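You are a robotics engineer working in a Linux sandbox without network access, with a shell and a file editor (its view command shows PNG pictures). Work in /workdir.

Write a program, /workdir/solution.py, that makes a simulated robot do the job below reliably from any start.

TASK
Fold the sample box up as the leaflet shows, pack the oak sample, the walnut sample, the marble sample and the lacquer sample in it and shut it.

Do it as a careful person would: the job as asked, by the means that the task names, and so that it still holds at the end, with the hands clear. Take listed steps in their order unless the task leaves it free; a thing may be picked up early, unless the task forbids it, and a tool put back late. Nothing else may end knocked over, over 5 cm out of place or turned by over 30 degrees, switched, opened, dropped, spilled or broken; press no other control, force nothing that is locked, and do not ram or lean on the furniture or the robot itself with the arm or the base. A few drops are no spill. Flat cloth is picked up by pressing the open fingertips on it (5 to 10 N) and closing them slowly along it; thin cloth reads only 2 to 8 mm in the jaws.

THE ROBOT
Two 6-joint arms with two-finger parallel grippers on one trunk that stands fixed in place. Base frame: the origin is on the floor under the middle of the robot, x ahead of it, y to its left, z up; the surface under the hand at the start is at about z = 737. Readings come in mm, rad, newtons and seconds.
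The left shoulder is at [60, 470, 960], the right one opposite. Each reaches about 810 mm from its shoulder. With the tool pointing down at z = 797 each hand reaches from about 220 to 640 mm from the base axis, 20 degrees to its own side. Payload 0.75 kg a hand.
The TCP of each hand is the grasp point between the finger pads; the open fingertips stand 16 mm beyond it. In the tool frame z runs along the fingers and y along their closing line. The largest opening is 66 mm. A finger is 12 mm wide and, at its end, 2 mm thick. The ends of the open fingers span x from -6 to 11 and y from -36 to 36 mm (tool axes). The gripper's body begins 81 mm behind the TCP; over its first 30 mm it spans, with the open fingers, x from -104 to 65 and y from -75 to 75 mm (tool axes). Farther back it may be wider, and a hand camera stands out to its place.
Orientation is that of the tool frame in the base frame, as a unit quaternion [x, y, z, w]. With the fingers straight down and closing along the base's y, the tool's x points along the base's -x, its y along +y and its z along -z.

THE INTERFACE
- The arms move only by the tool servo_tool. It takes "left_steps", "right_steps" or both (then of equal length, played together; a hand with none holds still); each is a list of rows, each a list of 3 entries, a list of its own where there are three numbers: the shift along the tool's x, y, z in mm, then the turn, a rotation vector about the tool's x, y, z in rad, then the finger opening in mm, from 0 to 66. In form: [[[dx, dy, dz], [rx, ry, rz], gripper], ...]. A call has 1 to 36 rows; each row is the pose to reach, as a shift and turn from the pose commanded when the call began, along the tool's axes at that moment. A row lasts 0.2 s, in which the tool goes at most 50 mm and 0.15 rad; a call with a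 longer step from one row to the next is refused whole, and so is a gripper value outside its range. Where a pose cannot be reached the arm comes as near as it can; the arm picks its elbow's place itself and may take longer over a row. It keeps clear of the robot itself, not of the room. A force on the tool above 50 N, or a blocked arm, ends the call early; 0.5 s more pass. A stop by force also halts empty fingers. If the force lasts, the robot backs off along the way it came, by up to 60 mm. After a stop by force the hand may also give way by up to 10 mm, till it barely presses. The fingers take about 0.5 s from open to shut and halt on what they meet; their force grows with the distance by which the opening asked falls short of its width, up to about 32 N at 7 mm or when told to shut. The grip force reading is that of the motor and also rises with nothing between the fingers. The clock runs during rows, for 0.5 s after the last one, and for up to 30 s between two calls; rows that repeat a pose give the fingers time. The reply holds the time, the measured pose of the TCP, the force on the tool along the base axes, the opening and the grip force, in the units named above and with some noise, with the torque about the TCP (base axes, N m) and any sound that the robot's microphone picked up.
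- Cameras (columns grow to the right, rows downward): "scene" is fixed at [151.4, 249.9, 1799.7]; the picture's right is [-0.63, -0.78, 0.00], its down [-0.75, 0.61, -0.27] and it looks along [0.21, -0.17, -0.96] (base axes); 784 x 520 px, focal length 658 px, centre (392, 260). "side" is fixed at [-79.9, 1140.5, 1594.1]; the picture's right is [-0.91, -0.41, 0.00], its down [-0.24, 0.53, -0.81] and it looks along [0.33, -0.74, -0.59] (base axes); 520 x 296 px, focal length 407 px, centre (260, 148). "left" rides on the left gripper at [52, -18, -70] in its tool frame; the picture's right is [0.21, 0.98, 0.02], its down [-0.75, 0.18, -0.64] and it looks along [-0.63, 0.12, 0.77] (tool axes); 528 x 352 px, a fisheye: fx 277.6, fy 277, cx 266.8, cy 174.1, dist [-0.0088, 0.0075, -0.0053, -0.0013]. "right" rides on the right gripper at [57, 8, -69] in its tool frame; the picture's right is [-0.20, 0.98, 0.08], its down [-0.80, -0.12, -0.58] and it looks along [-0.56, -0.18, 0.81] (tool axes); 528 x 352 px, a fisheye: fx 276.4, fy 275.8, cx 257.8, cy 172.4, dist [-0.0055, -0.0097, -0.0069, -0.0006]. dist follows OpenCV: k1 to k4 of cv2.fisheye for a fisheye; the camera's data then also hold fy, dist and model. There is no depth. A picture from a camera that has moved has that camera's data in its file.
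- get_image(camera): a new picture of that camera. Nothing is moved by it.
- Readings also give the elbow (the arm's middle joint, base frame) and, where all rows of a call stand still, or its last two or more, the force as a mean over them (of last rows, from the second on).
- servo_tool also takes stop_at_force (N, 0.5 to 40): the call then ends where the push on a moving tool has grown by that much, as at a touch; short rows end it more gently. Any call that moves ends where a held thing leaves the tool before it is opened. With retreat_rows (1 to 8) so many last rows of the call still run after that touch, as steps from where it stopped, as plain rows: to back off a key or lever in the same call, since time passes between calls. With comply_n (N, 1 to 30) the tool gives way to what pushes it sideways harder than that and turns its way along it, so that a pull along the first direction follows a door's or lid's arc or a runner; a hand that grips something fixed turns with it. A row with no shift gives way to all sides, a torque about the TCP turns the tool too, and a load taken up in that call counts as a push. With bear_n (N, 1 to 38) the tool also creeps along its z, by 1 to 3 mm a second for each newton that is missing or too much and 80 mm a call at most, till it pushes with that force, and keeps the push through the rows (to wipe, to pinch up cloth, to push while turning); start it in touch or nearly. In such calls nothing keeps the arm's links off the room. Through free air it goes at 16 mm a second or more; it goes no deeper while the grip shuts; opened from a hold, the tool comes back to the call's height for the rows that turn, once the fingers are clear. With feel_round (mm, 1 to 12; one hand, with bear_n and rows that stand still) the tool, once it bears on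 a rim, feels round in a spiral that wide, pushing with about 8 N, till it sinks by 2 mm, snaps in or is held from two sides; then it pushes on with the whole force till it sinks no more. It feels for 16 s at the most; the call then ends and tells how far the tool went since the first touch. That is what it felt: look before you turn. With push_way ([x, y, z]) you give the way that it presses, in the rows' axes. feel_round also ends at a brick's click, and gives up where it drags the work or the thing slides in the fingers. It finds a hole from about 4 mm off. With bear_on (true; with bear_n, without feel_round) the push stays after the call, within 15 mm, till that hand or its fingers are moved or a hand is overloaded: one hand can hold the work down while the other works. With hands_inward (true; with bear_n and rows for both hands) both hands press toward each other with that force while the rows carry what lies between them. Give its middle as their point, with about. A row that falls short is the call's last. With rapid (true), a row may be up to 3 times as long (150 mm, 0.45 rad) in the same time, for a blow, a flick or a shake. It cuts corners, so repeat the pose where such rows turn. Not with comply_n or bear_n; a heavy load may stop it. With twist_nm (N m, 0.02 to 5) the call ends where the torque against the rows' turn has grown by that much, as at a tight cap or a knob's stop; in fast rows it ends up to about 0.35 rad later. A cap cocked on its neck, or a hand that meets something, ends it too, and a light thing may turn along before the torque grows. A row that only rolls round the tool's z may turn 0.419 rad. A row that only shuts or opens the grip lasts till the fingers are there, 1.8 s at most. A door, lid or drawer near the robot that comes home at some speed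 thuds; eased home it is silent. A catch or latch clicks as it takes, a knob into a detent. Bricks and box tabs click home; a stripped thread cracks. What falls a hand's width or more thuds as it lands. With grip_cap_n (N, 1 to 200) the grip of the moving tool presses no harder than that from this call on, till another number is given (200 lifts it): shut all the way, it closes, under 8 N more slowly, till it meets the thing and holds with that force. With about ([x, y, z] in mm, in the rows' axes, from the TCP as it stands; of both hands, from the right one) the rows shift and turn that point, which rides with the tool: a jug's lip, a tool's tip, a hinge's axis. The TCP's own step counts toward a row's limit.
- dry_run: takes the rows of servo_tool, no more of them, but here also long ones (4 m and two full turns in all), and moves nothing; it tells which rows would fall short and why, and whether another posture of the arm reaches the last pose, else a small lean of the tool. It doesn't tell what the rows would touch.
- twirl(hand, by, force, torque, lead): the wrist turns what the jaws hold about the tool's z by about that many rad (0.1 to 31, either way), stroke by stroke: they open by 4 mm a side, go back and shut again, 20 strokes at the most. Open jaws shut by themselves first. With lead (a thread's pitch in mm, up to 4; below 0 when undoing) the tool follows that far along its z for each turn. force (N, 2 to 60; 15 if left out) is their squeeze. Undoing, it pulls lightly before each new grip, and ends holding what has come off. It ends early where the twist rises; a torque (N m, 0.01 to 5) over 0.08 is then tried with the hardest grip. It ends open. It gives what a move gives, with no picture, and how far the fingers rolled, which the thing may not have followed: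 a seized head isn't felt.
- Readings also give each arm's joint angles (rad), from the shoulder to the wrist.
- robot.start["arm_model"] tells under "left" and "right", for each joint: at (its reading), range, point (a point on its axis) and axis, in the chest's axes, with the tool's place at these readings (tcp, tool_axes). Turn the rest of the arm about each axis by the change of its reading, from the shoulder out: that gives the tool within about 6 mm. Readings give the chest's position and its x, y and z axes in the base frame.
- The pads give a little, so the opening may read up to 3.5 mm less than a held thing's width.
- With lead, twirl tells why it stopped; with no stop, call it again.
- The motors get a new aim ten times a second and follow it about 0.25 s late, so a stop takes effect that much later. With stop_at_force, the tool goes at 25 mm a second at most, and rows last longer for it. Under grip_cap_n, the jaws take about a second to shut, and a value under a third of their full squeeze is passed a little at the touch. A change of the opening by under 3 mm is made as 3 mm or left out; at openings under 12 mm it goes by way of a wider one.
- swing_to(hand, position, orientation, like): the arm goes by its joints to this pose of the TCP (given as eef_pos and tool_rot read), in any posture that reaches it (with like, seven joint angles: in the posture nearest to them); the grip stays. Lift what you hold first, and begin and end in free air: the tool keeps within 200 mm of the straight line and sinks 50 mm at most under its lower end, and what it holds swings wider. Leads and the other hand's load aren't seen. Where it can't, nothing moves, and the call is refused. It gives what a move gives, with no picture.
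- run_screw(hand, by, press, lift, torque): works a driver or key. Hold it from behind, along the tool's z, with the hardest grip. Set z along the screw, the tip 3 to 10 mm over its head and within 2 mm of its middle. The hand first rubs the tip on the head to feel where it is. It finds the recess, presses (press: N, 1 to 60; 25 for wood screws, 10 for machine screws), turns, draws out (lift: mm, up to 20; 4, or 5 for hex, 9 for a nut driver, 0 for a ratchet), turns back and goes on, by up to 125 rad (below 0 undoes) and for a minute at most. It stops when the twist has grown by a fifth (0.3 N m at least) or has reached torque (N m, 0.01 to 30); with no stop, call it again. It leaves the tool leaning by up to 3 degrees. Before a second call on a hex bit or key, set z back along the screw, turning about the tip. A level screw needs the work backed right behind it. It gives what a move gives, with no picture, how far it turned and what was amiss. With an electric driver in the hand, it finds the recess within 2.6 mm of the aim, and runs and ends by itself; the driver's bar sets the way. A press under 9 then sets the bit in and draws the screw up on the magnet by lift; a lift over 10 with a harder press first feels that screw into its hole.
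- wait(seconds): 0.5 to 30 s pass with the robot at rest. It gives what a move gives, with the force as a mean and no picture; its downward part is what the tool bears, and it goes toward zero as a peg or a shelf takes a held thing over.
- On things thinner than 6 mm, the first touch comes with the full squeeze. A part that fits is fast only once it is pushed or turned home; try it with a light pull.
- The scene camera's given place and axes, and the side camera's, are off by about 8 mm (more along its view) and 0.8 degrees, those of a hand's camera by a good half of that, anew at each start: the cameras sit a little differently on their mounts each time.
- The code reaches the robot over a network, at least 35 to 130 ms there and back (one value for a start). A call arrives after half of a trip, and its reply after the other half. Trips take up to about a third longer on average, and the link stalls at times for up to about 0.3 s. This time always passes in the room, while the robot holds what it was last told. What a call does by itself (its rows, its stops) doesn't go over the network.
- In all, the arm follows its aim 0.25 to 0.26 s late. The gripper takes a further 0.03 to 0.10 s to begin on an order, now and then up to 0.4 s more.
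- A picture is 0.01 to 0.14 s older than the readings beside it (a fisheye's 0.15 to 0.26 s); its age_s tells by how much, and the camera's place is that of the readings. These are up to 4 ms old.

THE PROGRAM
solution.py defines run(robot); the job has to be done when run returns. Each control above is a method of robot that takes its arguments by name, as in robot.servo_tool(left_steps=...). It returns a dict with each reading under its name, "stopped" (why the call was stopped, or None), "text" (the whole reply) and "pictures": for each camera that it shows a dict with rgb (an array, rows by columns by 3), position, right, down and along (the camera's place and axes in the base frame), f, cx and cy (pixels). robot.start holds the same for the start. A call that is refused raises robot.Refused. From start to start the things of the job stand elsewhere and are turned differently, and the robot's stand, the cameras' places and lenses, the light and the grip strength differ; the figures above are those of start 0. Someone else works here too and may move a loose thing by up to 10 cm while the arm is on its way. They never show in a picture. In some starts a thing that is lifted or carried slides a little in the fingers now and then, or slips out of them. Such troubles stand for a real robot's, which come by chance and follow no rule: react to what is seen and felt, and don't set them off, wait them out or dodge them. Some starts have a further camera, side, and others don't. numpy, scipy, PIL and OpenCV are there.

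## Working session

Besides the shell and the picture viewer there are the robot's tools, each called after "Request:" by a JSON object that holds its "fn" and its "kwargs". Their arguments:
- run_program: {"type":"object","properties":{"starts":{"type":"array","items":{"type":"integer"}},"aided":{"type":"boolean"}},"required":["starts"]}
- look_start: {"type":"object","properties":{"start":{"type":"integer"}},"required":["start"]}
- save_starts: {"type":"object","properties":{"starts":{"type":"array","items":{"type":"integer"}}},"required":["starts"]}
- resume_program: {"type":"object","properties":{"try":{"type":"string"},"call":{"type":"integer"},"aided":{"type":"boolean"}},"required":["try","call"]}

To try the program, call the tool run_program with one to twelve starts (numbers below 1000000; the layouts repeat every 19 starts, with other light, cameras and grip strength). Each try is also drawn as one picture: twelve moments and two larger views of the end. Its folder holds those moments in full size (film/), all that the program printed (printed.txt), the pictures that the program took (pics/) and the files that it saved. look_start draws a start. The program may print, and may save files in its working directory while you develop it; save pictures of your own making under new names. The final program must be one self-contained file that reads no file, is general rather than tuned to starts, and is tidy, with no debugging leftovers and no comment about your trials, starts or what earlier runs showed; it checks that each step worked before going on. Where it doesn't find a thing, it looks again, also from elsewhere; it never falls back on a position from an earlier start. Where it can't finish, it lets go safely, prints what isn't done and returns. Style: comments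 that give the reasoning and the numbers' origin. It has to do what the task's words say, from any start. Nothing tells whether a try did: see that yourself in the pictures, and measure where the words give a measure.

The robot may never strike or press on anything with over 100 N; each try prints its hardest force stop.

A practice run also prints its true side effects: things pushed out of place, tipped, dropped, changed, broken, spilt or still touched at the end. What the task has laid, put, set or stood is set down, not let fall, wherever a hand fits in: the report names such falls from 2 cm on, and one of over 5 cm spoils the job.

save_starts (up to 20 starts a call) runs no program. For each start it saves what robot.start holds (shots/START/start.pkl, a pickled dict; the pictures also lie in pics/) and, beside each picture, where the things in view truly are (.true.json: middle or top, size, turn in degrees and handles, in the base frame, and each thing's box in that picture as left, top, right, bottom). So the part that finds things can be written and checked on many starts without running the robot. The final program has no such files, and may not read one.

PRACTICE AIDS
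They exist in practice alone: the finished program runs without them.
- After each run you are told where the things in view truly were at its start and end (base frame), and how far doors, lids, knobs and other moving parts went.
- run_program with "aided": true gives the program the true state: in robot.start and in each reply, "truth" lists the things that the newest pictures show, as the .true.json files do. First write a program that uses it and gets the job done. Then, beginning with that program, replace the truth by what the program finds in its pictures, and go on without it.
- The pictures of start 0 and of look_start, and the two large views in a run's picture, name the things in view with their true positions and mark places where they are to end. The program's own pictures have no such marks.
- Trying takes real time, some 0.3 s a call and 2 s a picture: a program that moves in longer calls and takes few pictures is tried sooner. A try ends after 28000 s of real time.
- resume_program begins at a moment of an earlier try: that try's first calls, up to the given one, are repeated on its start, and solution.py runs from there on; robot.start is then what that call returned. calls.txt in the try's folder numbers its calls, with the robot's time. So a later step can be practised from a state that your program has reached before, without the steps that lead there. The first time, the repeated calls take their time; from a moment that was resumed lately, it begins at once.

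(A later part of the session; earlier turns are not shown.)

```bash
cd /workdir && sed -n 20,90p runs/131_start2000/log.txt | cut -c1-190; echo ======; sed -n 130,185p runs/131_start2007/log.txt | cut -c1-190
```

```text
#79   put lag 0,0,1 push 0,0,0 w43.6 F6 err 0,3,0,0 
#81   sample lacquer [ 610. -150.] moved 0 0.98 err [-4. -1.] 0
#83   sample oak [580.5   6. ] moved 2 0.97 err [1.5 3. ] 0
#83 plan carry the oak sample right (36, -10, 1, 0) 4 4
#88   sample oak [577.5   1.5] moved 5 0.96 err [-1.5 -1.5] 0
#94   down lag 0,-1,2 push 0,0,-7 w65.9 F10 err 0,3,0,0 
#96   gripped lag -2,-2,-1 push 0,0,0 w44.6 F11 err 0,3,0,0 
#100   put lag 0,1,2 push 0,0,0 w44.6 F6 err 0,3,0,0 
#102   sample oak [610. -50.] moved 0 0.97 err [-2. -2.] -1
#105   sample marble [603.  118.5] moved 2 0.96 err [-1.   1.5] 1
#105 plan carry the marble sample left (24, 0, 1, 0) 22 22
#108   sample marble [600. 120.] moved 3 0.96 err [-4.  3.] 1
#114   down lag 1,2,3 push 0,0,-7 w65.9 F25 err 0,3,0,0 
#116   gripped lag 1,2,0 push 0,0,0 w44.3 F5 err 0,3,0,0 
#120   put lag 3,1,4 push 0,0,0 w44.3 F4 err 0,3,0,0 
#122   sample marble [600. 180.] moved 0 0.96 err [-4.  2.] 1
#122 plan push the blank left (0, 1) 29 29
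#142   pushed True [131. 131.] to [386. 127.] 48 lag 1,0,0 push 0,0,-8 w22.0 F11 err 40,150,0,0 
#147   look 1.00 [387. 122.] 48 err 1,2,0,0 
#147 goal [404.  68. 745.] 4
#147 plan push the blank left (0, -1) 47 47
#161   pushed False [117. 138.] to [408.  95.] 38 lag 0,-1,0 push 0,0,0 w65.9 F9 err 8,37,0,10 
#166   look 1.00 [407.  93.] 38 err 0,3,0,0 
#166 goal [404.  68. 745.] 4
#166 plan push the blank left (30, -1) 19 19
#177   pushed False [-138.  111.] to [427. 108.] 35 lag 0,0,1 push 0,0,0 w65.9 F14 err -22,5,0,3 
#182   look 1.00 [426. 105.] 35 err -1,3,0,0 
#182 goal [404.  68. 745.] 4
#182 plan push the blank left (15, 1) 23 23
#195   pushed False [-120.  170.] to [424. 122.] 27 lag 0,0,0 push 0,0,0 w65.9 F10 err -11,-10,0,7 
#200   look 0.99 [428. 120.] 28 err -1,2,0,0 
#200 goal [404.  68. 745.] 4
#200 plan push the blank left (42, 1) 5 5
#213   pushed False [  87. -174.] to [408. 108.] 20 lag 1,1,1 push 0,0,0 w65.9 F6 err 25,0,0,8 
#218   look 0.85 [403. 111.] 20 err -1,2,1,0 
#218 goal [404.  68. 745.] 4
#218 plan push the blank left (-15, 1) 10 10
#237   pushed False [ 61. 336.] to [410.  65.] 7 lag 1,0,1 push 0,0,0 w65.9 F9 err 9,50,1,10 
#242   look 1.00 [411.  62.] 10 err 0,3,1,0 
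#242 goal [404.  68. 745.] 4
#243 plan push the blank right (0, -1) 48 48
#251   pushed False [ -44. -191.] to [406.  69.] 8 lag 1,-1,1 push 0,0,0 w65.9 F9 err 1,-5,1,1 
#256   look 0.83 [407.  68.] 8 err -2,1,1,-1 
#272 survey 1969 2063 err -1,3,0,0
#272 plan touch the card right (-110, 0, 1) 33 33
#276   touch lag -1,-1,1 push 0,0,-10 w0.0 F15 err -3,1,0,0 
#278 plan touch the card left (-40, 0, 1) 34 34
#281   touch lag -1,2,1 push 0,0,-10 w0.0 F21 err -4,4,0,0 
#283 survey err -4,4,0,0 [np.float64(-0.6), np.float64(-0.7), np.float64(-0.6)]
#283 ===== 2 fold the left side t=486
#283 plan lift the left side left (0, 0, -1) 27 27
#289   drop 2.6 lag -1,3,-1 push 0,0,-21 w65.2 F22 err -4,6,0,0 
#291   tipped -1.4 G8 lag 0,2,0 push 0,0,-21 w53.6 F21 err -3,7,0,0 
#292   tipped -3.4 G2 lag -1,2,0 push 0,0,-21 w53.6 F25 err -4,8,0,0 
#293   tipped -2.4 G2 lag 1,2,-1 push 4,0,-21 w53.6 F21 err -6,9,0,0 
#294   tipped -2.2 G10 lag 2,1,-1 push 4,0,-21 w53.3 F19 err -6,9,0,0 
#295   tipped 2.0 G9 lag 2,1,-1 push 4,0,-21 w52.9 F21 err -10,10,0,0 LS=5
#300   tipped 18.0 G14 lag 7,1,-1 push 8,0,-44 w51.8 F37 err -22,11,0,0 LS=22
#305   tipped 38.0 G12 lag 11,-1,0 push 8,0,-30 w49.7 F31 err -37,13,0,-1 LS=43
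#312   look 0.98 [444.  68.] 10 err -2,3,0,0 LS=21(est 28)
#312 held fold the left side (25, -10, -8, -1) 41 ((np.float64(14.0), -105, 2), -30, 15, 1, 66.0) 38 27 False
#321   look 0.99 [445.  69.] 10 err -1,2,0,0 LS=21(est 28)
#326   over lag 2,-1,2 push 3,0,-4 w60.5 F9 err -5,5,0,1 LS=130
#333   look 0.98 [449.  68.] 9 err -2,4,0,0 LS=78
#333 ===== 3 fold the right side t=608
#333 goal [404.   68.  744.7] 4
#338 respot failed oak []
#342   sample oak [681.  -34.5] moved 2 0.94 err [-1.   0.5] -2
#343 plan draw the box along left ('left side', 0, 0, -1) 19 19
#347   pushed by haul lag 3,1,0 push 0,0,0 w2.2 F12 err 42,-4,0,5 
#353   look 0.99 [405.  69.] 4 err -1,3,0,0 
======
#497   over lag 0,0,1 push -1,0,-1 w8.4 F6 err -1,-5,-1,-1 LBE=155
#504   look 0.97 [404.  76.] 0 err 0,-5,-1,-1 LBE=93
#504 ===== 6 calibrate the hands again t=1049
#504 goal [424.   21.  736.1] 16
#507 plan draw the box along right ('left side', -40, 0, 1) 14 14
#513   pushed by haul lag -1,1,0 push 0,0,0 w1.9 F6 err -21,50,-1,-17 
#519   look 0.94 [424.  22.] 16 err -3,-4,-1,-1 
#535 survey 1901 2275 err -2,-4,-1,-1
#535 plan touch the card right (-110, 0, 1) 41 41
#538   touch lag -3,-2,0 push 0,0,-10 w0.0 F19 err -3,-5,-1,-1 
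#540 plan touch the card left (40, 0, 1) 31 31
#543   touch lag -2,2,2 push 0,0,-10 w0.0 F20 err -3,-2,-1,-1 
#545 survey err -4,-2,-3,-1 [np.float64(0.8), np.float64(-0.1), np.float64(-0.7), np.float64(-0.6), np.float64(-1.2), np.float64(-0.3)]
#545 ===== 7 fold the right front ear t=1171
#545 held fold the right front ear (22, -1) 32 ((0, 110, 2), 0, 15, 1, 66.0) 18 28 False
#552   look 0.92 [427.  21.] 16 err -1,-3,-2,-1 
#558   over lag 0,1,0 push -1,2,0 w8.4 F3 err -2,-3,-2,-1 RS=84 RFE=157
#565   look 0.95 [429.  20.] 16 err -1,-4,-2,-1 RS=79 RFE=94
#565 ===== 8 fold the left front ear t=1228
#565 held fold the left front ear (0, -1) 48 ((0, 110, 2), 0, 15, -1, 66.0) 18 28 False
#574   look 0.89 [428.  21.] 16 err -1,-4,-2,-1 
#580   over lag -1,1,0 push -1,1,0 w8.0 F13 err -1,-4,-2,-1 LFE=145
#587   look 0.98 [428.  19.] 17 err -2,-5,-2,0 LFE=86
#587 ===== 9 fold and lock the front wall t=1301
#590 plan lift the inner wall right (0, -20, -1) 23 23
#595   drop 8.0 lag -2,-1,-1 push 0,0,-21 w65.7 F25 err -2,-6,-2,0 
#597   tipped -1.7 G9 lag -2,-1,0 push 0,0,-21 w55.1 F22 err -2,-5,-2,0 
#598   tipped -3.7 G5 lag -2,-3,0 push 0,0,-21 w54.0 F13 err -2,-5,-2,0 
#599   tipped -2.7 G5 lag -2,-2,-1 push 0,4,-21 w54.0 F25 err -3,-6,-2,0 
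#600   tipped -2.5 G9 lag -2,-2,-1 push 0,4,-21 w54.0 F27 err -3,-6,-2,0 
#601   tipped 18.0 G6 lag 0,0,0 push 0,4,-21 w52.8 F26 err -4,-8,-2,0 WT=12 IW=11
#602   tipped 38.0 G6 lag 1,1,0 push 0,4,-21 w51.3 F30 err -6,-11,-2,-1 WT=28 IW=16 LFE=108
#609   look 0.93 [429.  30.] 17 err -1,-5,-3,-1 WT=11(est 4) IW=3(est 13) LFE=87
#610 SETBACK no hand reaches to fold the front wall
#618   look 0.87 [428.  31.] 17 err -1,-4,-3,-1 WT=11(est 4) IW=3(est 12)
#618 goal [424.   21.  734.7] 16
#619 plan draw the box along left ('left side', 0, 0, -1) 13 13
#625   pushed by haul lag -1,-1,1 push 0,0,0 w1.9 F14 err 5,6,-2,0 
#631   look 0.94 [425.  19.] 16 err -1,-5,-2,-1 
#631 held fold the front wall (48, -20, -1) 15 ((0, 40, 2), 0, 0, -1, 66.0) 22 15 False
#640   look 0.89 [426.  20.] 16 err 0,-4,-2,-1 WT=11(est 3) IW=3(est 12)
#643   up lag 3,-2,1 push 0,0,0 w61.9 F12 err -1,-5,-2,-2 FW=83 WT=36 IW=12
#646   curl lag 1,-3,-2 push 0,0,-3 w61.9 F15 err -1,-5,-2,-2 FW=93 WT=40 RFE=104 LFE=107
#649   curl lag 1,0,2 push 0,0,-5 w62.3 F17 err -1,-5,-2,-2 WT=54 IW=16 RFE=108
#650   curl lag 2,1,4 push 0,0,-5 w55.1 F9 err -2,-4,-2,-2 WT=57 RS=81
#652   curl lag 2,2,9 push 0,0,-13 w47.5 F9 err -2,-4,-2,-2 WT=65 IW=18 RS=84 LS=84 RFE=111 LFE=110
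#657   curl lag 2,4,8 push 0,0,-10 w40.7 F23 err -3,-2,-2,-2 WT=81 IW=20 RS=92 LS=91
#658 !! servo_tool stopped in row 2 (right hand): the held thing left the tool; the commanded pose is now the measured one
#659 !! servo_tool stopped in row 1 (right hand): the held thing left the tool; the commanded pose is now the measured one
#661   curl lag -4,-2,-10 push 0,0,-3 w28.9 F13 err 0,2,-2,-1 FW=88 WT=86 IW=64 RS=89 LS=89 RFE=90 LFE=90
#663   curl lag -3,-1,-6 push 0,0,-3 w20.1 F14 err -2,1,-2,-1 WT=89 IW=73
#665 !! servo_tool stopped in row 1 (right hand): the held thing left the tool; the commanded pose is now the measured one
#666 !! servo_tool stopped in row 1 (right hand): the held thing left the tool; the commanded pose is now the measured one
#667 !! servo_tool stopped in row 1 (right hand): the held thing left the tool; the commanded pose is now the measured one
#668 !! servo_tool stopped in row 2 (right hand): the held thing left the tool; the commanded pose is now the measured one
#669 !! servo_tool stopped in row 2 (right hand): the held thing left the tool; the commanded pose is now the measured one
```

```bash
cd /workdir && cat src/a_core.py | sed -n 60,620p
```

```text
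def bearing(v):
    return np.degrees(np.arctan2(v[1], v[0]))


def wrap(angle):
    return (angle + 180) % 360 - 180


def about(axis, radians):
    """Rotation about the coordinate axis 0, 1 or 2."""
    j, k = (axis + 1) % 3, (axis + 2) % 3
    R = np.eye(3)
    R[j, j] = R[k, k] = np.cos(radians)
    R[k, j] = np.sin(radians)
    R[j, k] = -R[k, j]
    return R


def rot_x(angle):
    return about(0, np.radians(angle))


def rot_y(angle):
    return about(1, np.radians(angle))


def rot_z(angle):
    return about(2, np.radians(angle))


def from_rotvec(v):
    return cv2.Rodrigues(np.asarray(v, float))[0]


def to_rotvec(R):
    return Rotation.from_matrix(R).as_rotvec()


def tipped(toward, angle):
    """Rotation that tips the vertical over by `angle` toward a bearing."""
    return rot_z(toward) @ rot_y(angle) @ rot_z(-toward)


def hand_axes(closing, lean=0, tilt=0, flip=1):
    """Axes of a hand that points down and closes along the bearing `closing`.

    `tilt` tips the hand's body away from that bearing, `lean` tips it sideways
    (both fingertips stay level), and `flip` = -1 turns it half round.
    """
    down = np.array([[0, flip, 0], [flip, 0, 0], [0, 0, -1.0]])
    return rot_z(closing) @ rot_y(-tilt) @ rot_x(-lean) @ down


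def shifted(pose, shift):
    return pose._replace(p=pose.p + shift)


def swung(pose, pivot, R):
    return Pose(pivot + R @ (pose.p - pivot), R @ pose.R, pose.width)


def opened(pose, width):
    return pose._replace(width=width)


def between(start, poses, step, turn):
    """The poses with others filled in, at most `step` mm and `turn` rad apart."""
    filled = []
    for end in poses:
        swing = to_rotvec(start.R.T @ end.R)
        count = int(np.ceil(max(norm(end.p - start.p) / step, norm(swing) / turn, 1)))
        for part in np.arange(1, count + 1) / count:
            filled.append(Pose(start.p + (end.p - start.p) * part,
                               start.R @ from_rotvec(swing * part), end.width))
        start = end
    return filled


# ---------------------------------------------------------------- one arm

# Link lengths, the kink of the upper arm and the joint ranges, from the arm model.
UPPER_ARM, FOREARM, WRIST_TO_TIP, KINK = 305.85, 300.0, 215.7, 0.19595
JOINT_LOW = vec(-3.054, -1.815, 0.035, -3.054, -1.8326, -3.054)
JOINT_HIGH = vec(3.054, 1.2217, 3.107, 3.054, 2.199, 3.054)
TCP_TO_TIP, OPEN = 16.0, 66.0
# How the soft joints lag their command, identified from commands and readings:
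# stiffness (N m/rad), sag per N m of gravity, and the dead band of friction (rad).
STIFFNESS = vec(200, 300, 400, 75, 100, 30)
SAG = vec(0, -0.0028, -0.0018, -0.0135, -0.0026, 0)
DEAD_BAND = vec(0.0027, 0.0095, 0.0072, 0.0018, 0.0033, 0.004)
DEAD_BAND_PER_LOAD = vec(0, 0.00125, 0, 0, 0, 0)
# Balls that cover the hand, measured in pictures of it: tool x, tool y (a finger's
# from its pad), height above the fingertips, radius.
FINGER_BALLS = [(0, 2, 5, 6), (0, 5, 20, 12), (0, 10, 45, 19), (0, 12, 75, 26)]
BODY_BALLS = ([(0, y, 107, 27) for y in (-54, -20, 20, 54)]
              + [(0, 0, height, 40) for height in (145, 185, 216)]
              + [(58, 0, 97, 25), (-55, 0, 135, 33), (-80, 0, 135, 33)])


class Arm:
    """Kinematics of one arm, and what has to be commanded to get it somewhere.

    `q` are true joint angles: the readings plus the calibrated `offset`.
    """

    def __init__(self, name, reply):
        self.name = name
        self.side = 1 if name == "left" else -1
        self.signs = vec(-self.side, 1, 1, -self.side, 1, -self.side)
        self.shoulder = vec(60, 470 * self.side, reply["chest position"][2])
        # Calibration: joint offsets, shift of the shoulder, error of the camera mount.
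        self.offset, self.shift, self.mount = np.zeros(6), np.zeros(3), np.zeros(6)
        self.drift = np.zeros(3)  # from where the hand is to where the robot takes it to be
        self.push = np.zeros(3)  # force that the fingertips are to exert
        self.read(reply)
        self.start_over(min(self.width, OPEN))

    def read(self, reply):
        # The position is read more finely than the joints, so it refines them.
        q = np.delete(reply[self.name + "_joint angles"], 2)
        R = self.forward(q)[1]
        tip = reply[self.name + "_eef_pos"] + R[:, 2] * TCP_TO_TIP + self.shift
        self.reading = self.inverse(tip, R, q)
        self.width, self.force = reply[self.name + "_width"], norm(reply[self.name + "_force"])

    @property
    def q(self):
        return self.reading + self.offset

    @property
    def pose(self):
        return Pose(*self.forward(self.q), self.width)

    def stopped(self):
        """After a stop the robot commands the place where the arm is, sag included."""
        self.command = self.reading + self.lead(self.q, 0)
        self.command_known = False

    def start_over(self, width):
        """Take the place where the arm is as its goal."""
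        self.stopped()
        self.goal_q, self.goal = self.q, opened(self.pose, width)
        self.heading, self.trim = np.zeros(6), np.zeros(6)

    def chain(self, q):
        """Shoulder, elbow, wrist, the tool's axes and the six joint axes."""
        a = q * self.signs
        waist = about(2, a[0])
        fore = waist @ about(1, a[1] + a[2] - np.pi / 2)
        rolled = fore @ about(0, a[3])
        R = (rolled @ about(1, a[4]) @ about(0, a[5]))[:, ::-1] * [-1, 1, 1]
        shoulder = self.shoulder + self.shift
        elbow = shoulder + waist @ about(1, a[1] + KINK)[:, 2] * UPPER_ARM
        axes = vec(waist[:, 2], waist[:, 1], waist[:, 1], fore[:, 0], rolled[:, 1], R[:, 2])
        return shoulder, elbow, elbow + fore[:, 0] * FOREARM, R, axes * self.signs[:, None]

    def forward(self, q):
        wrist, R = self.chain(q)[2:4]
        return wrist + R[:, 2] * WRIST_TO_TIP, R

    def inverse(self, p, R, near):
        """Joint angles for a pose: of the two wrist postures, the one nearer `near`."""
        wrist = p - R[:, 2] * WRIST_TO_TIP - self.shoulder - self.shift
        a, b = UPPER_ARM, FOREARM
        span = np.clip(norm(wrist), 20, a + b - 1e-3)
        upper = (np.arctan2(norm(wrist[:2]), wrist[2])
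                 - np.arccos((a * a + span * span - b * b) / (2 * a * span)))
        bend = np.pi - np.arccos((a * a + b * b - span * span) / (2 * a * b))
        waist = np.arctan2(wrist[1], wrist[0])
        fore = about(2, waist) @ about(1, upper + bend - np.pi / 2)
        M = fore.T @ (R * [-1, 1, 1])[:, ::-1]
        postures = []
        for k in (1, -1):
            q = self.signs * vec(waist, upper - KINK, bend + KINK,
                                 np.arctan2(k * M[1, 0], -k * M[2, 0]),
                                 k * np.arccos(np.clip(M[0, 0], -1, 1)),
                                 np.arctan2(k * M[0, 1], k * M[0, 2]))
            postures.append(near + (q - near + np.pi) % (2 * np.pi) - np.pi)
        return min(postures, key=lambda q: abs(q - near).sum())

    def posture(self, pose):
        """Joint angles for a pose, with the forearm not rolled much past a quarter turn."""
        q = self.inverse(pose.p, pose.R, vec(0.8, 0.8, 1, 0, 0.3, 0))
        other = q * [1, 1, 1, 1, -1, 1] - np.sign(q) * [0, 0, 0, np.pi, 0, np.pi]
        return min(q, other, key=lambda q: abs(q[3]) + 0.66 * (q[4] < 0))

    def lead(self, q, heading):
        """How far the command must lie ahead of q, for joints going by `heading`."""
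        shoulder, elbow, wrist, R, axes = self.chain(q)
        pivots = vec(shoulder, shoulder, elbow, wrist, wrist, wrist)
        load = np.zeros(6)
        for mass, middle, carriers in ((0.8, 0.3 * shoulder + 0.7 * elbow, 2),
                                       (0.85, 0.3 * elbow + 0.7 * wrist, 3),
                                       (0.9, wrist + R[:, 2] * 90, 5)):
            lever = middle - pivots
            torque = (axes[:, 1] * lever[:, 0] - axes[:, 0] * lever[:, 1]) * mass * 9.81e-3
            load[:carriers] += torque[:carriers]
        return load * SAG + heading * (DEAD_BAND + abs(load) * DEAD_BAND_PER_LOAD)

    def jacobian(self, q):
        """How the fingertips move with each joint, in m/rad."""
        shoulder, elbow, wrist, R, axes = self.chain(q)
        return np.cross(axes, wrist + R[:, 2] * WRIST_TO_TIP
                        - vec(shoulder, shoulder, elbow, wrist, wrist, wrist)) / 1000

    def command_for(self, q):
        """The command that brings the joints to q while the tips exert `push`."""
        give = self.jacobian(q) @ self.push / STIFFNESS
        return q - self.offset + self.lead(q, self.heading) + self.trim + give

    def digs_in(self, q, motion):
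        """Whether tips that are held back from a level motion press down about as hard as they push."""
        J = self.jacobian(q)
        force = np.linalg.solve(J.T / STIFFNESS @ J, motion)
        return -force[2] > 0.95 * force @ motion / norm(motion)

    def tcp(self, command):
        """The TCP's pose for a command, as the robot itself reckons it."""
        p, R = self.forward(command)
        return p - self.shift - R[:, 2] * TCP_TO_TIP, R

    def steps(self, rows):
        """Joint commands with openings as servo_tool's argument."""
        p0, R0 = self.tcp(self.command)
        poses = [(*self.tcp(command), float(np.clip(width, 0, OPEN))) for command, width in rows]
        return {self.name + "_steps": [[(R0.T @ (p - p0)).tolist(), to_rotvec(R0.T @ R).tolist(), width]
                                       for p, R, width in poses]}

    def balls(self, q, width):
        """Rows of x, y, z, radius that cover the hand and the forearm."""
        _, elbow, wrist, R, _ = self.chain(q)
        hand = vec(*[(x, k * (width / 2 + y), height, radius)
                     for x, y, height, radius in FINGER_BALLS for k in (1, -1)], *BODY_BALLS)
        hand[:, 2] = WRIST_TO_TIP - hand[:, 2]
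        hand[:, :3] = wrist + hand[:, :3] @ R.T
        forearm = np.full((6, 4), 55.0)
        forearm[:, :3] = wrist + np.outer(np.arange(1, 7) / 6, elbow - wrist)
        return np.vstack([hand, forearm])

    def drawn_in(self, pose):
        """The pose, drawn toward the shoulder if the wrist would be out of reach."""
        wrist = pose.p - pose.R[:, 2] * WRIST_TO_TIP - self.shoulder
        reach = np.sqrt(592 ** 2 - wrist[2] ** 2) - 0.15 * max(wrist[2], 0)
        return shifted(pose, -wrist * [1, 1, 0] * max(0, 1 - reach / norm(wrist[:2])))


def gap(balls, others):
    """The least distance between two sets of balls."""
    if not len(balls) or not len(others):
        return np.inf
    return (cdist(balls[:, :3], others[:, :3]) - balls[:, 3:] - others[:, 3]).min()


# ---------------------------------------------------------------- moving both arms

# The platform that carries the arms overhangs the table: front edge, underside, top.
PLATFORM_X, PLATFORM_LOW, PLATFORM_HIGH = 192.0, 773.0, 833.0
TABLE_Z = 737.0  # as told, to within 10 mm; the calibration finds the true height
NO_BALLS = np.zeros((0, 4))

# A checked way for one arm. `margin` is the room to spare, in mm or their like.
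Way = namedtuple("Way", "arm make option poses q balls margin cost")


class Rig:
    """Plans and sends the motions of the two arms."""

    def __init__(self, robot):
        self.robot = robot
        self.left, self.right = self.arms = [Arm(name, robot.start) for name in ("left", "right")]
        self.obstacles = NO_BALLS  # the leaflet's stand
        self.table_z = TABLE_Z
        self.clicks = 0

    def other(self, arm):
        return self.right if arm is self.left else self.left

    def call(self, control, **arguments):
        try:
            reply = getattr(self.robot, control)(**arguments)
        except self.robot.Refused as refusal:
            raise Setback(f"{control} was refused: {refusal}") from None
        if control not in ("get_image", "dry_run"):
            for arm in self.arms:
                arm.read(reply)
        self.clicks += reply["text"].count("click")
        DEV.reply(control, reply)  # DEV
        return reply

    def wait(self, seconds):
        self.call("wait", seconds=seconds)

    def move(self, arm, poses, step=25, turn=0.1, dwell=0, touching=False, **options):
        """Go through the poses in straight lines, then stay for `dwell` rows.

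        In free air, what the arm falls short by is trimmed off its next commands.
        """
        poses = between(arm.goal, poses, step, turn)
        free = not (touching or arm.push.any())
        q, moved_from, rows = arm.goal_q, (arm.q if free else arm.goal_q.copy()), []
        for pose in poses + poses[-1:] * dwell:
            q = arm.inverse(pose.p, pose.R, q)
            if (np.any(q - arm.offset < JOINT_LOW + 0.02) or np.any(q - arm.offset > JOINT_HIGH - 0.02)
                    or norm(arm.forward(q)[0] - pose.p) > 1):
                raise Setback(f"the {arm.name} arm does not reach {pose.p.round()}")
            moving = abs(q - moved_from) > 0.0015
            arm.heading[moving] = np.sign(q - moved_from)[moving]
            moved_from[moving] = q[moving]
            rows.append((arm.command_for(q), pose.width))
        arm.goal_q, arm.goal = q, poses[-1]
        before = arm.q
        self.send(arm, rows, 42 if free else 12, options)
        DEV.moved(arm, free)  # DEV
        if free:
            # A joint that has stayed stuck beyond its goal tells nothing.
            tells = (abs(arm.q - before) > 0.002) | ((q - arm.q) * arm.heading > 0)
            arm.trim += 0.6 * tells * np.clip(q - arm.q, -0.01, 0.01)

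    def send(self, arm, rows, longest, options):
        """Send joint commands as servo rows, each within the limits for a row."""
        while rows:
            split, last = [], arm.command
            for command, width in rows:
                (p0, R0), (p1, R1) = arm.tcp(last), arm.tcp(command)
                count = int(np.ceil(max(norm(p1 - p0) / longest, norm(to_rotvec(R0.T @ R1)) / 0.135,
                                        abs(command - last).max() / 0.16, 1) - 1e-3))
                split += [(last + (command - last) * k / count, width) for k in range(1, count + 1)]
                last = command
            reply = self.call("servo_tool", **arm.steps(split[:36]), **options)
            (arm.command, width), rows = split[:36][-1], split[36:]
            other = self.other(arm)
            if "held thing left" in reply["text"]:
                # Card that slides in the jaws ends a call too; callers check the opening.
                # A stop resets both hands' commands, so the other has to take up its push anew.
                arm.stopped()
                other.stopped()
                if other.push.any():
                    self.move(other, [other.goal])
                row = re.search(r"in row (\d+)", reply["text"])
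                rows = split[(int(row.group(1)) if row else len(split[:36])) - 1:]
            elif reply["stopped"] or "out of reach" in reply["text"]:
                arm.start_over(width)
                other.stopped()
                raise Setback(f"the {arm.name} arm was stopped: {reply['stopped'] or 'out of reach'}")

    def settle(self, arm):
        """In free air, close in on the goal until it is met to about a millimetre."""
        for _ in range(3):
            if norm(arm.pose.p - arm.goal.p) > 1.2:
                self.move(arm, [arm.goal])
        if norm(arm.pose.p - arm.goal.p) > 6:
            arm.trim[:] = 0
            raise Setback(f"something is in the {arm.name} hand's way")

    def insist(self, arm, along=None):
        """Against springy card the arm gives by about 2 mm a newton: push to make that up.

        With `along`, only what is missing in that direction counts.
        """
        for _ in range(2):
            short = arm.goal.p - arm.pose.p
            if along is not None:
                short = along * (along @ short)
            if norm(short) > 1.2:
                arm.push = arm.push + np.clip(0.7 * short, -4, 4)
                self.move(arm, [arm.goal])

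    def bear_down(self, arm, force):
        """Press hard, going by the force reading, since that stops a call at 50 N."""
        for _ in range(4):
            arm.push = arm.push - UP * np.clip(0.8 * (force - arm.force), -5, 18)
            self.move(arm, [arm.goal])

    def pin_command(self, arm):
        """Rows count from the last command, which only swing_to sets outright."""
        if not arm.command_known:
            arm.trim[:] = 0
            command = arm.command_for(arm.goal_q)
            p, R = arm.tcp(command)
            try:
                self.call("swing_to", hand=arm.name, position=p.tolist(),
                          orientation=Rotation.from_matrix(R).as_quat().tolist(),
                          like=np.insert(command, 2, 0).tolist())
            except Setback:
                return  # refused this near the other arm, so the estimate has to do for one more move
            arm.command, arm.command_known = command, True

    def room(self, balls):
        """Distance of balls from the platform, the obstacles and, fingers excepted, the table.

        The large balls keep farther from the table: the gripper's motor has corners.
        """
        x, _, z, radius = balls.T
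        beyond = np.maximum([x - PLATFORM_X, np.maximum(z - PLATFORM_HIGH, PLATFORM_LOW - z)], 0)
        return min((np.hypot(*beyond) - radius).min(), gap(balls, self.obstacles),
                   (z - radius - 14 * (radius > 30))[radius > 20].min() - self.table_z)

    def ways(self, arm, make, options, cost=lambda *option: 0, avoid=NO_BALLS):
        """The options for which the arm can go through the poses `make(*option)`."""
        found = []
        for option in options:
            poses = make(*option)
            q = first = arm.posture(poses[0])
            margin, balls = np.inf, []
            for pose in poses:
                last, q = q, arm.inverse(pose.p, pose.R, q)
                # Keep off the joints' ends, the stretched elbow and the straight wrist.
                margin = min(margin, 200 * (min(*(q - JOINT_LOW), *(JOINT_HIGH - q)) - 0.05),
                             200 * (q[2] - 0.4), 200 * (q[4] * np.sign(first[4]) - 0.15),
                             40 * (1.2 - abs(q[3] - last[3])))
                if margin < 0:
                    break
                balls.append(arm.balls(q, pose.width))
            else:
                balls = np.vstack(balls)
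                # The balls are up to 10 mm larger than what they cover.
                margin = min(margin, self.room(balls) + 10, gap(balls, avoid) + 3)
                if margin > 0:
                    found.append(Way(arm, make, option, poses, first, balls, margin, cost(*option)))
        return found

    def apart(self, arm, balls, others):
        """The gap between an arm and the other: the true one, or that which the robot reckons."""
        return min(gap(balls, others), gap(balls, others + np.r_[self.other(arm).drift - arm.drift, -4]))

    def clearance(self, way):
        """The way's margin, with the other arm where it now is."""
        other = self.other(way.arm)
        return min(way.margin, self.apart(way.arm, way.balls, other.balls(other.q, other.width)) + 10)

    @staticmethod
    def merit(way, margin):
        """Room counts up to 25 mm; beyond, what is cheap and needs little turning wins."""
        return min(margin, 25) - way.cost - 0.5 * abs(way.q - way.arm.goal_q)[3:].sum()

    def best(self, ways, purpose):
        if not ways:
            raise OutOfReach(f"no hand reaches to {purpose}")
        way = max(ways, key=lambda way: self.merit(way, self.clearance(way)))
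        DEV.log("plan", purpose, way.arm.name, way.option, round(way.margin), round(self.clearance(way)))  # DEV
        return way

    def travel(self, arm, pose, near, avoid):
        """Go to a pose by the joints, as directly as the things to `avoid` allow."""
        self.pin_command(arm)
        other = self.other(arm)
        end = arm.inverse(pose.p, pose.R, near)
        lowest = min(arm.goal.p[2], pose.p[2])

        def raised(pose, q, rise, aside):
            pose = arm.drawn_in(shifted(pose, vec(0, aside * arm.side, rise)))
            return np.clip(arm.inverse(pose.p, pose.R, q), JOINT_LOW + 0.1, JOINT_HIGH - 0.1)

        routes = []
        for rise, aside in ((0, 0), (50, 0), (120, 0), (50, 100), (150, 150)):
            knots = [arm.goal_q, end]
            if rise:
                knots[1:1] = [raised(arm.goal, arm.goal_q, rise, aside), raised(pose, end, rise, aside)]
            route = np.vstack([np.linspace(a, b, int(abs(b - a).max() / 0.09) + 2)[1:]
                               for a, b in zip(knots, knots[1:])])
            poses = [Pose(*arm.forward(q), pose.width) for q in route]
            # The fingers take up to five rows to shut.
            balls = np.vstack([arm.balls(q, max(pose.width, arm.width * (row < 5))) for row, q in enumerate(route)])
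            dip = lowest - min(step.p[2] for step in poses)
            apart = self.apart(arm, balls, other.balls(other.q, other.width))
            rooms = np.minimum([apart, self.room(balls), gap(balls, avoid), 25 - dip], 15)
            if apart < 35:  # the robot has its own idea of the arms' shape
                rows = [(arm.command_for(q), pose.width) for q in route[::len(route) // 36 + 1]]
                rooms[0] -= 100 * ("short" in self.call("dry_run", **arm.steps(rows))["text"])
            routes.append((rooms.sum() - 0.02 * rise, rooms.min(), poses))
            if rooms.min() > 11:
                break
        _, room, poses = max(routes, key=lambda route: route[0])
        if room < 5: DEV.log("tight travel", arm.name, [round(r[0]) - 45 for r in routes])  # DEV
        if room < -15:
            raise Setback(f"the {arm.name} arm finds no free way")
        self.move(arm, poses, step=40, turn=0.13, dwell=1)
```

```bash
cd /workdir && ls runs/130_start2007/pics | grep -v json | tr '\n' ' ' | cut -c1-3000; echo; ls runs/130_start2007/pics | wc -l; cat runs/130_start2007/pics/$(ls runs/130_start2007/pics | grep json | sed -n 20p) | head -c 900; echo; grep get_image runs/130_start2007/calls.txt | awk '{printf "%s:%s ", $1, $2}' | cut -c1-1500
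```

```text
000_left.png 000_right.png 000_scene.png 000_side.png 006_scene.png 008_left.png 011_right.png 015_left.png 018_left.png 020_left.png 023_left.png 026_left.png 028_left.png 033_right.png 035_right.png 038_right.png 040_right.png 043_right.png 045_right.png 062_scene.png 065_right.png 072_right.png 092_right.png 096_right.png 113_left.png 116_left.png 136_right.png 139_right.png 157_left.png 163_left.png 170_left.png 172_left.png 174_left.png 176_left.png 179_left.png 181_scene.png 183_left.png 186_left.png 204_right.png 207_right.png 252_left.png 254_left.png 283_left.png 285_left.png 286_scene.png 306_left.png 308_left.png 328_left.png 330_left.png 348_left.png 350_left.png 367_left.png 369_left.png 371_left.png 373_left.png 376_left.png 379_right.png 382_right.png 385_right.png 426_left.png 428_left.png 431_left.png 433_left.png 435_left.png 437_left.png 452_left.png 454_left.png 467_right.png 469_right.png 496_left.png 498_left.png 505_left.png 508_left.png 520_left.png 523_left.png 538_right.png 540_right.png 567_left.png 569_left.png 575_left.png 578_left.png 591_left.png 594_left.png 606_left.png 608_left.png 615_left.png 617_left.png 629_left.png 631_left.png 644_left.png 646_left.png 658_left.png 660_left.png 662_left.png 664_left.png 666_left.png 669_right.png 672_right.png 676_right.png 697_right.png 699_right.png 712_right.png 714_right.png 722_right.png 724_right.png 740_right.png 742_right.png 763_right.png 765_right.png 768_right.png 770_right.png 772_right.png 774_right.png 777_right.png 779_right.png 781_right.png 783_right.png 786_right.png 788_right.png 790_right.png 792_right.png 796_right.png 798_right.png 800_right.png 802_right.png 805_right.png 807_right.png 809_right.png 811_right.png 814_right.png 816_right.png 818_right.png 820_right.png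 823_right.png 825_right.png 827_right.png 829_right.png 833_right.png 835_right.png 837_right.png 839_right.png 842_right.png 844_right.png 846_right.png 848_right.png 851_right.png 853_right.png 855_right.png 857_right.png 860_right.png 862_right.png 864_right.png 866_right.png 

306
{"position": [1068.9, -4.6, 1078.7], "right": [0.2366, 0.9716, 0.0], "down": [0.2643, -0.0644, -0.9623], "along": [-0.935, 0.2277, -0.2721], "f": 685.0, "cx": 392.0, "cy": 260.0, "age_s": 0.06}
5:7.4 7:10.7 9:13.9 12:20.9 14:26.8 16:30.0 18:33.0 20:39.2 22:42.4 25:53.3 27:56.5 29:58.7 31:61.6 33:69.5 35:71.9 48:100.8 50:106.5 56:114.5 72:143.4 75:152.7 89:180.7 92:187.1 109:218.2 112:225.3 127:258.3 133:266.1 139:277.2 141:280.2 143:282.6 145:285.1 147:293.4 149:298.4 151:304.2 154:311.5 170:341.4 173:348.4 214:411.5 216:414.3 244:448.0 246:450.8 247:451.1 266:478.5 268:482.1 287:516.6 289:519.0 306:544.9 308:547.3 324:572.9 326:576.7 328:580.0 330:582.4 332:589.2 335:597.2 338:607.0 341:616.5 379:697.8 381:700.6 384:710.9 386:713.5 388:715.7 390:720.3 404:748.7 406:752.3 418:775.1 420:782.3 446:832.4 448:836.0 454:857.6 457:865.5 468:905.4 471:913.1 485:948.6 487:955.8 513:1008.2 515:1011.8 521:1030.3 524:1036.8 536:1077.3 539:1083.6 550:1110.8 552:1114.6 559:1129.5 561:1133.3 572:1174.3 574:1178.2 587:1221.8 589:1225.7 600:1252.7 602:1256.3 604:1258.6 606:1263.6 608:1270.4 611:1280.6 614:1290.4 617:1300.5 638:1347.3 640:1349.5 652:1390.1 654:1392.9 662:1416.4 664:1418.7 679:1464.8 681:1467.4 701:1518.0 703:1522.9 706:1531.5 708:1533.7 710:1539.7 712:1541.5 715:1553.9 717:1556.1 719:1562.4 721:1564.2 724:1576.6 726:1578.8 728:1585.1 730:1586.9 733:1599.4 735:1601.6 737:1607.8 739:1609.6 742:1622.0 744:1624.2 746:1630.3 748:1632.1 751:1644.5 753:1646.7 755:1652.9 757:1654.7 760:1667.2 762:1669.4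 764:1675.6 766:1677.4 769:1689.9 771:1692.1 773:1698.1 775:1699.9 778:1712.3 780:1714.5 782:1720.5 784:1722.3 787:1734.7 789:1736.9 791:1742.9 793:1744.9 796:1756.4 798:1758
```

```bash
cd /workdir && cat src/c_table.py
```

```text
# ---------------------------------------------------------------- table and samples

def well_exposed(views):
    return [view for view in views if not view.dazzled] or views


def merged(views, grid, heights):
    """Map of 1 where things lie at all of the heights, -1 for bare table, 0 for unseen."""
    total = weights = 1e-9
    for view in views:
        places = [view.project(grid.at_height(z)) for z in heights]
        seen = np.all([sample_at(view.hidden, uv, 1) == 0 for uv in places], axis=0)
        # A near camera shows more detail.
        weight = seen * (view.focal[0] / norm(grid.at_height(heights[0]) - view.p)) ** 4
        total = total + weight * np.min([sample_at(view.thing, uv) for uv in places], axis=0)
        weights = weights + weight
    return np.float32(total / weights * (weights > 1e-6))


def distance_map(mask):
    return WORK_AREA.cell * ndimage.distance_transform_edt(mask == 0)


def beside_card(blank):
    """Map of the distance from the blank."""
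    return distance_map(filled(WORK_AREA.uv(blank.rim()[0]), WORK_AREA.shape))


def within_card(blank):
    """Map of the distance from the edge of the panels that lie flat, measured inward."""
    flat = np.array([blank.height(panel) < 6 for panel in PANELS])[RIM_OWNER, None]
    return distance_map(1 - filled(WORK_AREA.uv(np.where(flat, blank.rim()[0], blank.place)), WORK_AREA.shape))


def largest_part(mask):
    labels, count = ndimage.label(mask)
    return labels == 1 + np.argmax(np.bincount(labels.ravel(), minlength=2)[1:]) if count else mask


def stand_balls(stand, table_z):
    """Balls over the stand's footprint and along its rim.

    It rises by 265 mm over 193 mm from its foot, the longest edge that faces the robot.
    """
    spots, cells = WORK_AREA.xy[stand], np.argwhere(stand)
    depths = [spots @ cos_sin(bearing(spots.mean(axis=0)) + turn) for turn in range(-60, 61, 2)]
    depth = max((depth - depth.min() for depth in depths), key=lambda depth: (depth < 15).sum())
    on_rim = ~ndimage.binary_erosion(stand)[stand] & (cells % 3 == 0).any(axis=1)
    chosen = ((cells % 4 == 0).all(axis=1) | on_rim) & (depth < 193) & (spots[:, 0] < 760)
    return vec(*[(*spot, table_z + z, 14) for spot, top in zip(spots[chosen], 1.4 * depth[chosen])
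                 for z in np.arange(top - 6, -7, -60)[:2]]).reshape(-1, 4)


class Table:
    """Where the table's top is, and what stands on it besides the blank and the samples."""

    def __init__(self, views, blank):
        grid = WORK_AREA
        self.z = blank.place[2]
        things = merged(well_exposed(views), grid, [self.z])
        covered = ndimage.binary_dilation(filled(grid.uv(blank.rim()[0]), grid.shape))
        bare = ndimage.binary_opening(things < -0.3, iterations=2)
        bare &= largest_part(bare | ndimage.binary_dilation(covered, iterations=2))
        top = np.zeros(grid.shape, np.uint8)
        cv2.fillConvexPoly(top, cv2.convexHull(np.argwhere(bare | covered)[:, ::-1].astype(np.int32)), 1)
        # Distance from the table's edge, negative beyond it.
        self.inside = distance_map(1 - top) - distance_map(top)
        # Whatever is wider than two samples is the leaflet's stand.
        stand = ndimage.binary_closing(things > 0.3, iterations=1) & (top > 0) & ~covered
        stand &= ndimage.binary_dilation(ndimage.binary_erosion(stand, iterations=10),
                                         np.ones((3, 3)), iterations=14)
        stand = ndimage.binary_fill_holes(stand)
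        stand[-1, -1] = True  # so that distances exist even without a stand
        self.from_stand = distance_map(stand)
        self.obstacles = stand_balls(stand, self.z)

    def bare(self, blank):
        """Points of the top that neither the blank nor the stand cover."""
        covered = filled(WORK_AREA.uv(blank.rim()[0]), WORK_AREA.shape)
        return WORK_AREA.at_height(self.z)[(self.inside > 5) & (self.from_stand > 10) & (covered == 0)][None]

    @staticmethod
    def read(distances, points):
        cells = np.round(WORK_AREA.uv(points)[..., ::-1]).astype(int)
        cells = np.clip(cells, 0, np.subtract(WORK_AREA.shape, 1))
        return distances[cells[..., 0], cells[..., 1]]


# `yaw` is the bearing of a sample's short sides, along which the jaws close on it.
Sample = namedtuple("Sample", "p yaw size colour score")
SAMPLE_SIZE = vec(47, 60, 18)
SAMPLE_AREA = Grid((150, -540), (780, 700), 3)
# Red and blue against green, and lightness against the table, as logarithms; these
# are means over pictures in various light. The order is the one of the task.
SAMPLE_COLOURS = {"oak": vec(0.13, -0.32, 0.3), "walnut": vec(0.25, -0.26, -0.3),
                  "marble": vec(0, -0.03, 0.52), "lacquer": vec(-0.27, -0.16, 0.03)}


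def sample_points(sample, offsets):
    """Points given along a sample's short side, its long side and up from its foot."""
    return sample.p + np.asarray(offsets, float) @ rot_z(sample.yaw).T


def sample_balls(samples):
    middles = [sample_points(sample, list(product((-13, 13), (-20, 0, 20), [5]))) for sample in samples]
    return np.vstack([NO_BALLS] + [np.column_stack([points, np.full(6, 16)]) for points in middles])


def spot_blocks(views, grid, z, match):
    """Blocks of a sample's size, the best matches first.

    `match(yaw, outside)` scores every cell of the grid as a block's middle; `outside`
    tells how far the cells around a block lie beyond its long and its short sides.
    """
    offsets = Grid((-48, -48), (49, 49), grid.cell).xy
    shapes = list(product((0.94, 1, 1.06, 1.12), range(0, 180, 4)))
    scores = [match(yaw, abs(offsets @ rot_z(yaw)[:2, :2]) - SAMPLE_SIZE[:2] * scale / 2) for scale, yaw in shapes]
    score, shape, found = np.max(scores, axis=0), np.argmax(scores, axis=0), []
    while score.max() > 0.55:
        cell = np.unravel_index(score.argmax(), score.shape)
        scale, yaw = shapes[shape[cell]]
        sample = Sample(vec(*grid.xy[cell], z), yaw, SAMPLE_SIZE * scale, None, score.max())
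        top = sample_points(sample, Grid((-16, -22), (17, 23), 4).at_height(SAMPLE_SIZE[2]))
        colours = np.vstack([view.seen_at(view.colour, top) for view in views])
        if len(colours):
            found.append(sample._replace(colour=np.median(colours, axis=0)))
        score[norm(grid.xy - sample.p[:2]) < 44] = 0
    return found


def spot_samples(views, table, blank, grid):
    """The samples that lie on the bare table."""
    views = well_exposed(views)
    things = merged(views, grid, [table.z + 2, table.z + SAMPLE_SIZE[2] - 2])
    elsewhere = ((table.read(table.inside, grid.xy) < -8) | (table.read(table.from_stand, grid.xy) == 0)
                 | (filled(grid.uv(blank.rim()[0]), grid.shape) > 0))
    things[elsewhere] = -0.2

    def match(yaw, outside):
        block = np.interp(outside.max(axis=2), [-2, 1], [1, 0])
        ring = np.interp(outside.max(axis=2), [0, 2, 6, 8], [0, 1, 1, 0])
        return cv2.filter2D(things, -1, 0.65 * block / block.sum() - 0.35 * ring / ring.sum())

    return spot_blocks(views, grid, table.z, match)


def spot_on_card(view, blank, grid):
    """The samples that lie on flat card. Oak has the card's colour, so they are told by their outlines."""
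    z = blank.place[2] + CARD
    uv = view.project(grid.at_height(z + SAMPLE_SIZE[2]))
    dx, dy = np.gradient(sample_at(view.colour, uv) * [1.5, 1.5, 1], grid.cell, axis=(0, 1))
    # Edges as complex numbers: their angle is twice the direction, their size up to 1.
    edges = ((dx + 1j * dy) ** 2).sum(axis=2) / ((dx ** 2 + dy ** 2).sum(axis=2) + 0.02 ** 2)
    hidden = sample_at(view.hidden, uv, 1) > 0

    def match(yaw, outside):
        along = (edges * np.exp(-2j * np.radians(yaw))).real
        sides = np.maximum(1.5 - abs(outside), 0) * (outside[..., ::-1] < 0)
        return np.min([cv2.filter2D(np.where(hidden, 0.4, along * sign), -1, sides[..., k] / sides[..., k].sum())
                       for k, sign in enumerate((1, -1))], axis=0)

    return [sample for sample in spot_blocks([view], grid, z, match) if Table.read(within_card(blank), sample.p) > 15]


def name_samples(found, names):
    """Give each name to the block whose colour fits it, all names taken together."""
    unlike = vec(*[[norm((sample.colour - SAMPLE_COLOURS[name]) * [1, 1, 0.5]) + 0.5 * (1 - sample.score)
                    for sample in found] for name in names]).reshape(len(names), len(found))
    return {names[i]: found[j] for i, j in zip(*linear_sum_assignment(unlike)) if unlike[i, j] < 0.45}
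```

```bash
cd /workdir && grep -n "^def " src/e_fold.py && sed -n '/^def lock_front/,/^def raise_back_wall/p' src/e_fold.py | head -170; cat dev/load.py; ls runs/131_start2007 | tr '\n' ' '
```

```text
11:def check(bench, panel, low, high):
17:def overbend(bench, panel, rest):
23:def pry(bench, arm, panel, length, places, height):
111:def fold_side(bench, side):
156:def fold_ear(bench, ear):
200:def front_strip(wall, curl, along, off):
212:def straddle(blank, rear, front, lean, flip):
218:def fold_front(bench):
306:def note_locked(bench):
312:def rocked(blank, pose, angle):
317:def lock_front(bench, thumb):
351:def lid_slope(blank):
356:def lid_point(blank, along, panel="lid"):
362:def look_at_lid(blank):
369:def raise_back_wall(bench):
421:def fold_in_jaws(bench, panel, point, rest, least, lid_to=None):
461:def lid_at(blank, slope, flap=None):
470:def shut_lid(bench):
484:def swing_lid_over(bench):
512:def tuck_flap(bench):
563:def pressing(blank, lean, flip):
568:def press_lid(bench):
577:def press_flush(bench, way):
def lock_front(bench, thumb):
    """Get the pinched inner wall's tabs down into their slots, which takes some 30 N.

    The left fingertips press on the wall's top, and rocking the right jaws drags it down.
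    """
    blank, rig, arm = bench.blank, bench.rig, bench.rig.right
    pinched = arm.pose
    blank.place = blank.to_base((0, blank.to_box(pinched.p)[1] - pinched.width / 2 + 87.5, 0))  # it follows the jaws
    blank.angle.update({"front wall": 90, "wall top": 57, "inner wall": 123})
    thumb = thumb._replace(poses=thumb.make(*thumb.option)[1:])
    bench.reach(thumb, -25 * thumb.poses[0].R[:, 2])
    rig.move(thumb.arm, thumb.poses[1:2], step=3, touching=True)
    DEV.state(bench, f"thumb {thumb.option}", thumb.arm)  # DEV
    rig.bear_down(thumb.arm, 38)
    DEV.state(bench, "thumb", thumb.arm)  # DEV
    arm.push = -10 * UP
    # Rocking back, the jaws slip and get a tighter hold.
    for back, forth in ((0, 14), (-4, 18), (-4, 18), (-4, 22), (-4, 18)):
        locked = rig.clicks > 1
        rig.move(arm, [rocked(blank, pinched, back), rocked(blank, pinched, forth)], turn=0.035, dwell=3)
        DEV.state(bench, f"rock {forth} L{thumb.arm.force:.0f}", arm)  # DEV
        rig.wait(SET_TIME)
        DEV.state(bench, "thumb", thumb.arm)  # DEV
        if rig.clicks:
            note_locked(bench)
        if locked:  # the stroke after the click takes the tabs fully home
            break
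    # The rocked hand's forearm hangs over the other hand, so it goes upright first.
    arm.push = np.zeros(3)
    rig.move(arm, [opened(arm.goal, 30), opened(pinched, 30)], dwell=2, touching=True)
    bench.leave(thumb.arm, 9 * UP - 25 * thumb.arm.goal.R[:, 2])
    bench.rest(thumb.arm)


def lid_slope(blank):
    """The lid's angle with the table: 0 when flat, 180 when shut."""
    return blank.angle["back wall"] + blank.angle["lid"]


def lid_point(blank, along, panel="lid"):
    """The point of the box frame on the outside of lid or flap, `along` from its crease."""
    R, shift = blank.frames()[panel]
    return blank.to_box(R @ vec(0, PANELS[panel].crease + along, 0) + shift)


def look_at_lid(blank):
    return lid_point(blank, 110)[1:]


BOX_HOLDS = [*on_card(0, -25), WALL_TOP]


def raise_back_wall(bench):
import glob,json,pickle,sys,time
for _f in sorted(glob.glob('/workdir/src/*.py')): exec(compile(open(_f).read(),_f,'exec'))
from PIL import Image
np.set_printoptions(precision=2,suppress=True,linewidth=220)
DEV.f=sys.stdout
class Fake:
    Refused=KeyError
    def __init__(s,n):
        s.start=pickle.load(open(f'/workdir/shots/{n}/start.pkl','rb')); s.T={}
        for f in glob.glob(f'/workdir/shots/{n}/pics/*.true.json'):
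            for t in json.load(open(f))['things']: s.T[t['name']]=t
def sheet(ims,cols,out='/workdir/tmp/s.png'):
    ims=list(ims); ims+=[ims[0]*0]*(-len(ims)%cols)
    Image.fromarray(np.vstack([np.hstack(ims[i:i+cols]) for i in range(0,len(ims),cols)])).save(out)
def replay(d):
    rec,T=pickle.load(open(d+'/rec.pkl','rb'))
    class R: start=rec[0]
    rig=Rig(R); V0=[View(p,rig,getattr(rig,k,None)) for k,p in rec[0]['pictures'].items()]; M={v.arm.name:v.on_tool for v in V0 if v.arm}; V=[]
    def home(a): a.reading=a.posture(Pose(vec(290,330*a.side,960),hand_axes(90),66))
    for r in rec[1:]:
        (k,p),=r['pictures'].items(); [home(a) for a in rig.arms]; a=getattr(rig,k,None)
        if a:
            Rt=from_rotvec(to_rotvec(vec(p['right'],p['down'],p['along']).T))@M[k][1].T; a.reading=a.posture(Pose(p['position']-Rt@M[k][0],Rt,66))
        V.append(View(p,rig,a))
    for v in V0: v.learn_colours(WORK_AREA.at_height(737))
    b=Blank([0,0,737],0); search_blank(V0,b)
    for v in V0+V: v.learn_colours(WORK_AREA.at_height(737),b.to_base(np.mgrid[-80:80:10,-170:300:10,3:4].T[0]))
    return rig,V0,V,T,b
def overlay(v,b,e=None):
    im=v.rgb.copy(); im[v.hidden>0]=im[v.hidden>0]//2+[60,0,0]
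    for u in v.project(b.rim()[0]): cv2.circle(im,tuple(np.round(np.clip(u,-999,999)).astype(int).tolist()),0,(255,0,255),-1)
    for u in (e or find_edges(v,b,4)).uv: cv2.circle(im,tuple(np.round(u).astype(int).tolist()),1,(0,255,0),-1)
    return im
def load_look(f):
    st,vs,T,fresh=pickle.loads(zlib.decompress(open(f,'rb').read())); C={}; b=thaw(st,C); views=thaw(vs,C)
    rim,outward,_=b.blank.rim()
    for v in views: v.develop(); v.learn_colours(b.table.bare(b.blank),(rim-10*outward)[None])
    t=T.get('sample box')
    true=t and Blank([*t['centre'][:2],b.blank.place[2]],t['yaw'],{n:T[n]['now'] for n in PANELS if 'now' in T.get(n,{})})
    return b,views,true,fresh
calls.txt film film.png front.pkz joints.txt log.txt look_0089.pkz look_0193.pkz look_0224.pkz look_0243.pkz look_0261.pkz look_0314.pkz look_0323.pkz look_0351.pkz look_0363.pkz look_0381.pkz look_0396.pkz look_0423.pkz look_0435.pkz look_0449.pkz look_0465.pkz look_0476.pkz look_0491.pkz look_0504.pkz look_0519.pkz look_0552.pkz look_0565.pkz look_0574.pkz look_0587.pkz look_0609.pkz look_0618.pkz look_0631.pkz look_0640.pkz look_0701.pkz look_0727.pkz look_0737.pkz look_0751.pkz look_0763.pkz look_0774.pkz look_0866.pkz look_0878.pkz look_0903.pkz pics printed.txt sightings.pkz solution.py state_0.pkz state_1.pkz state_10.pkz state_11.pkz state_12.pkz state_13.pkz state_14.pkz state_15.pkz state_16.pkz state_17.pkz state_18.pkz state_2.pkz state_3.pkz state_4.pkz state_5.pkz state_6.pkz state_7.pkz state_8.pkz state_9.pkz swung.pkz 
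```

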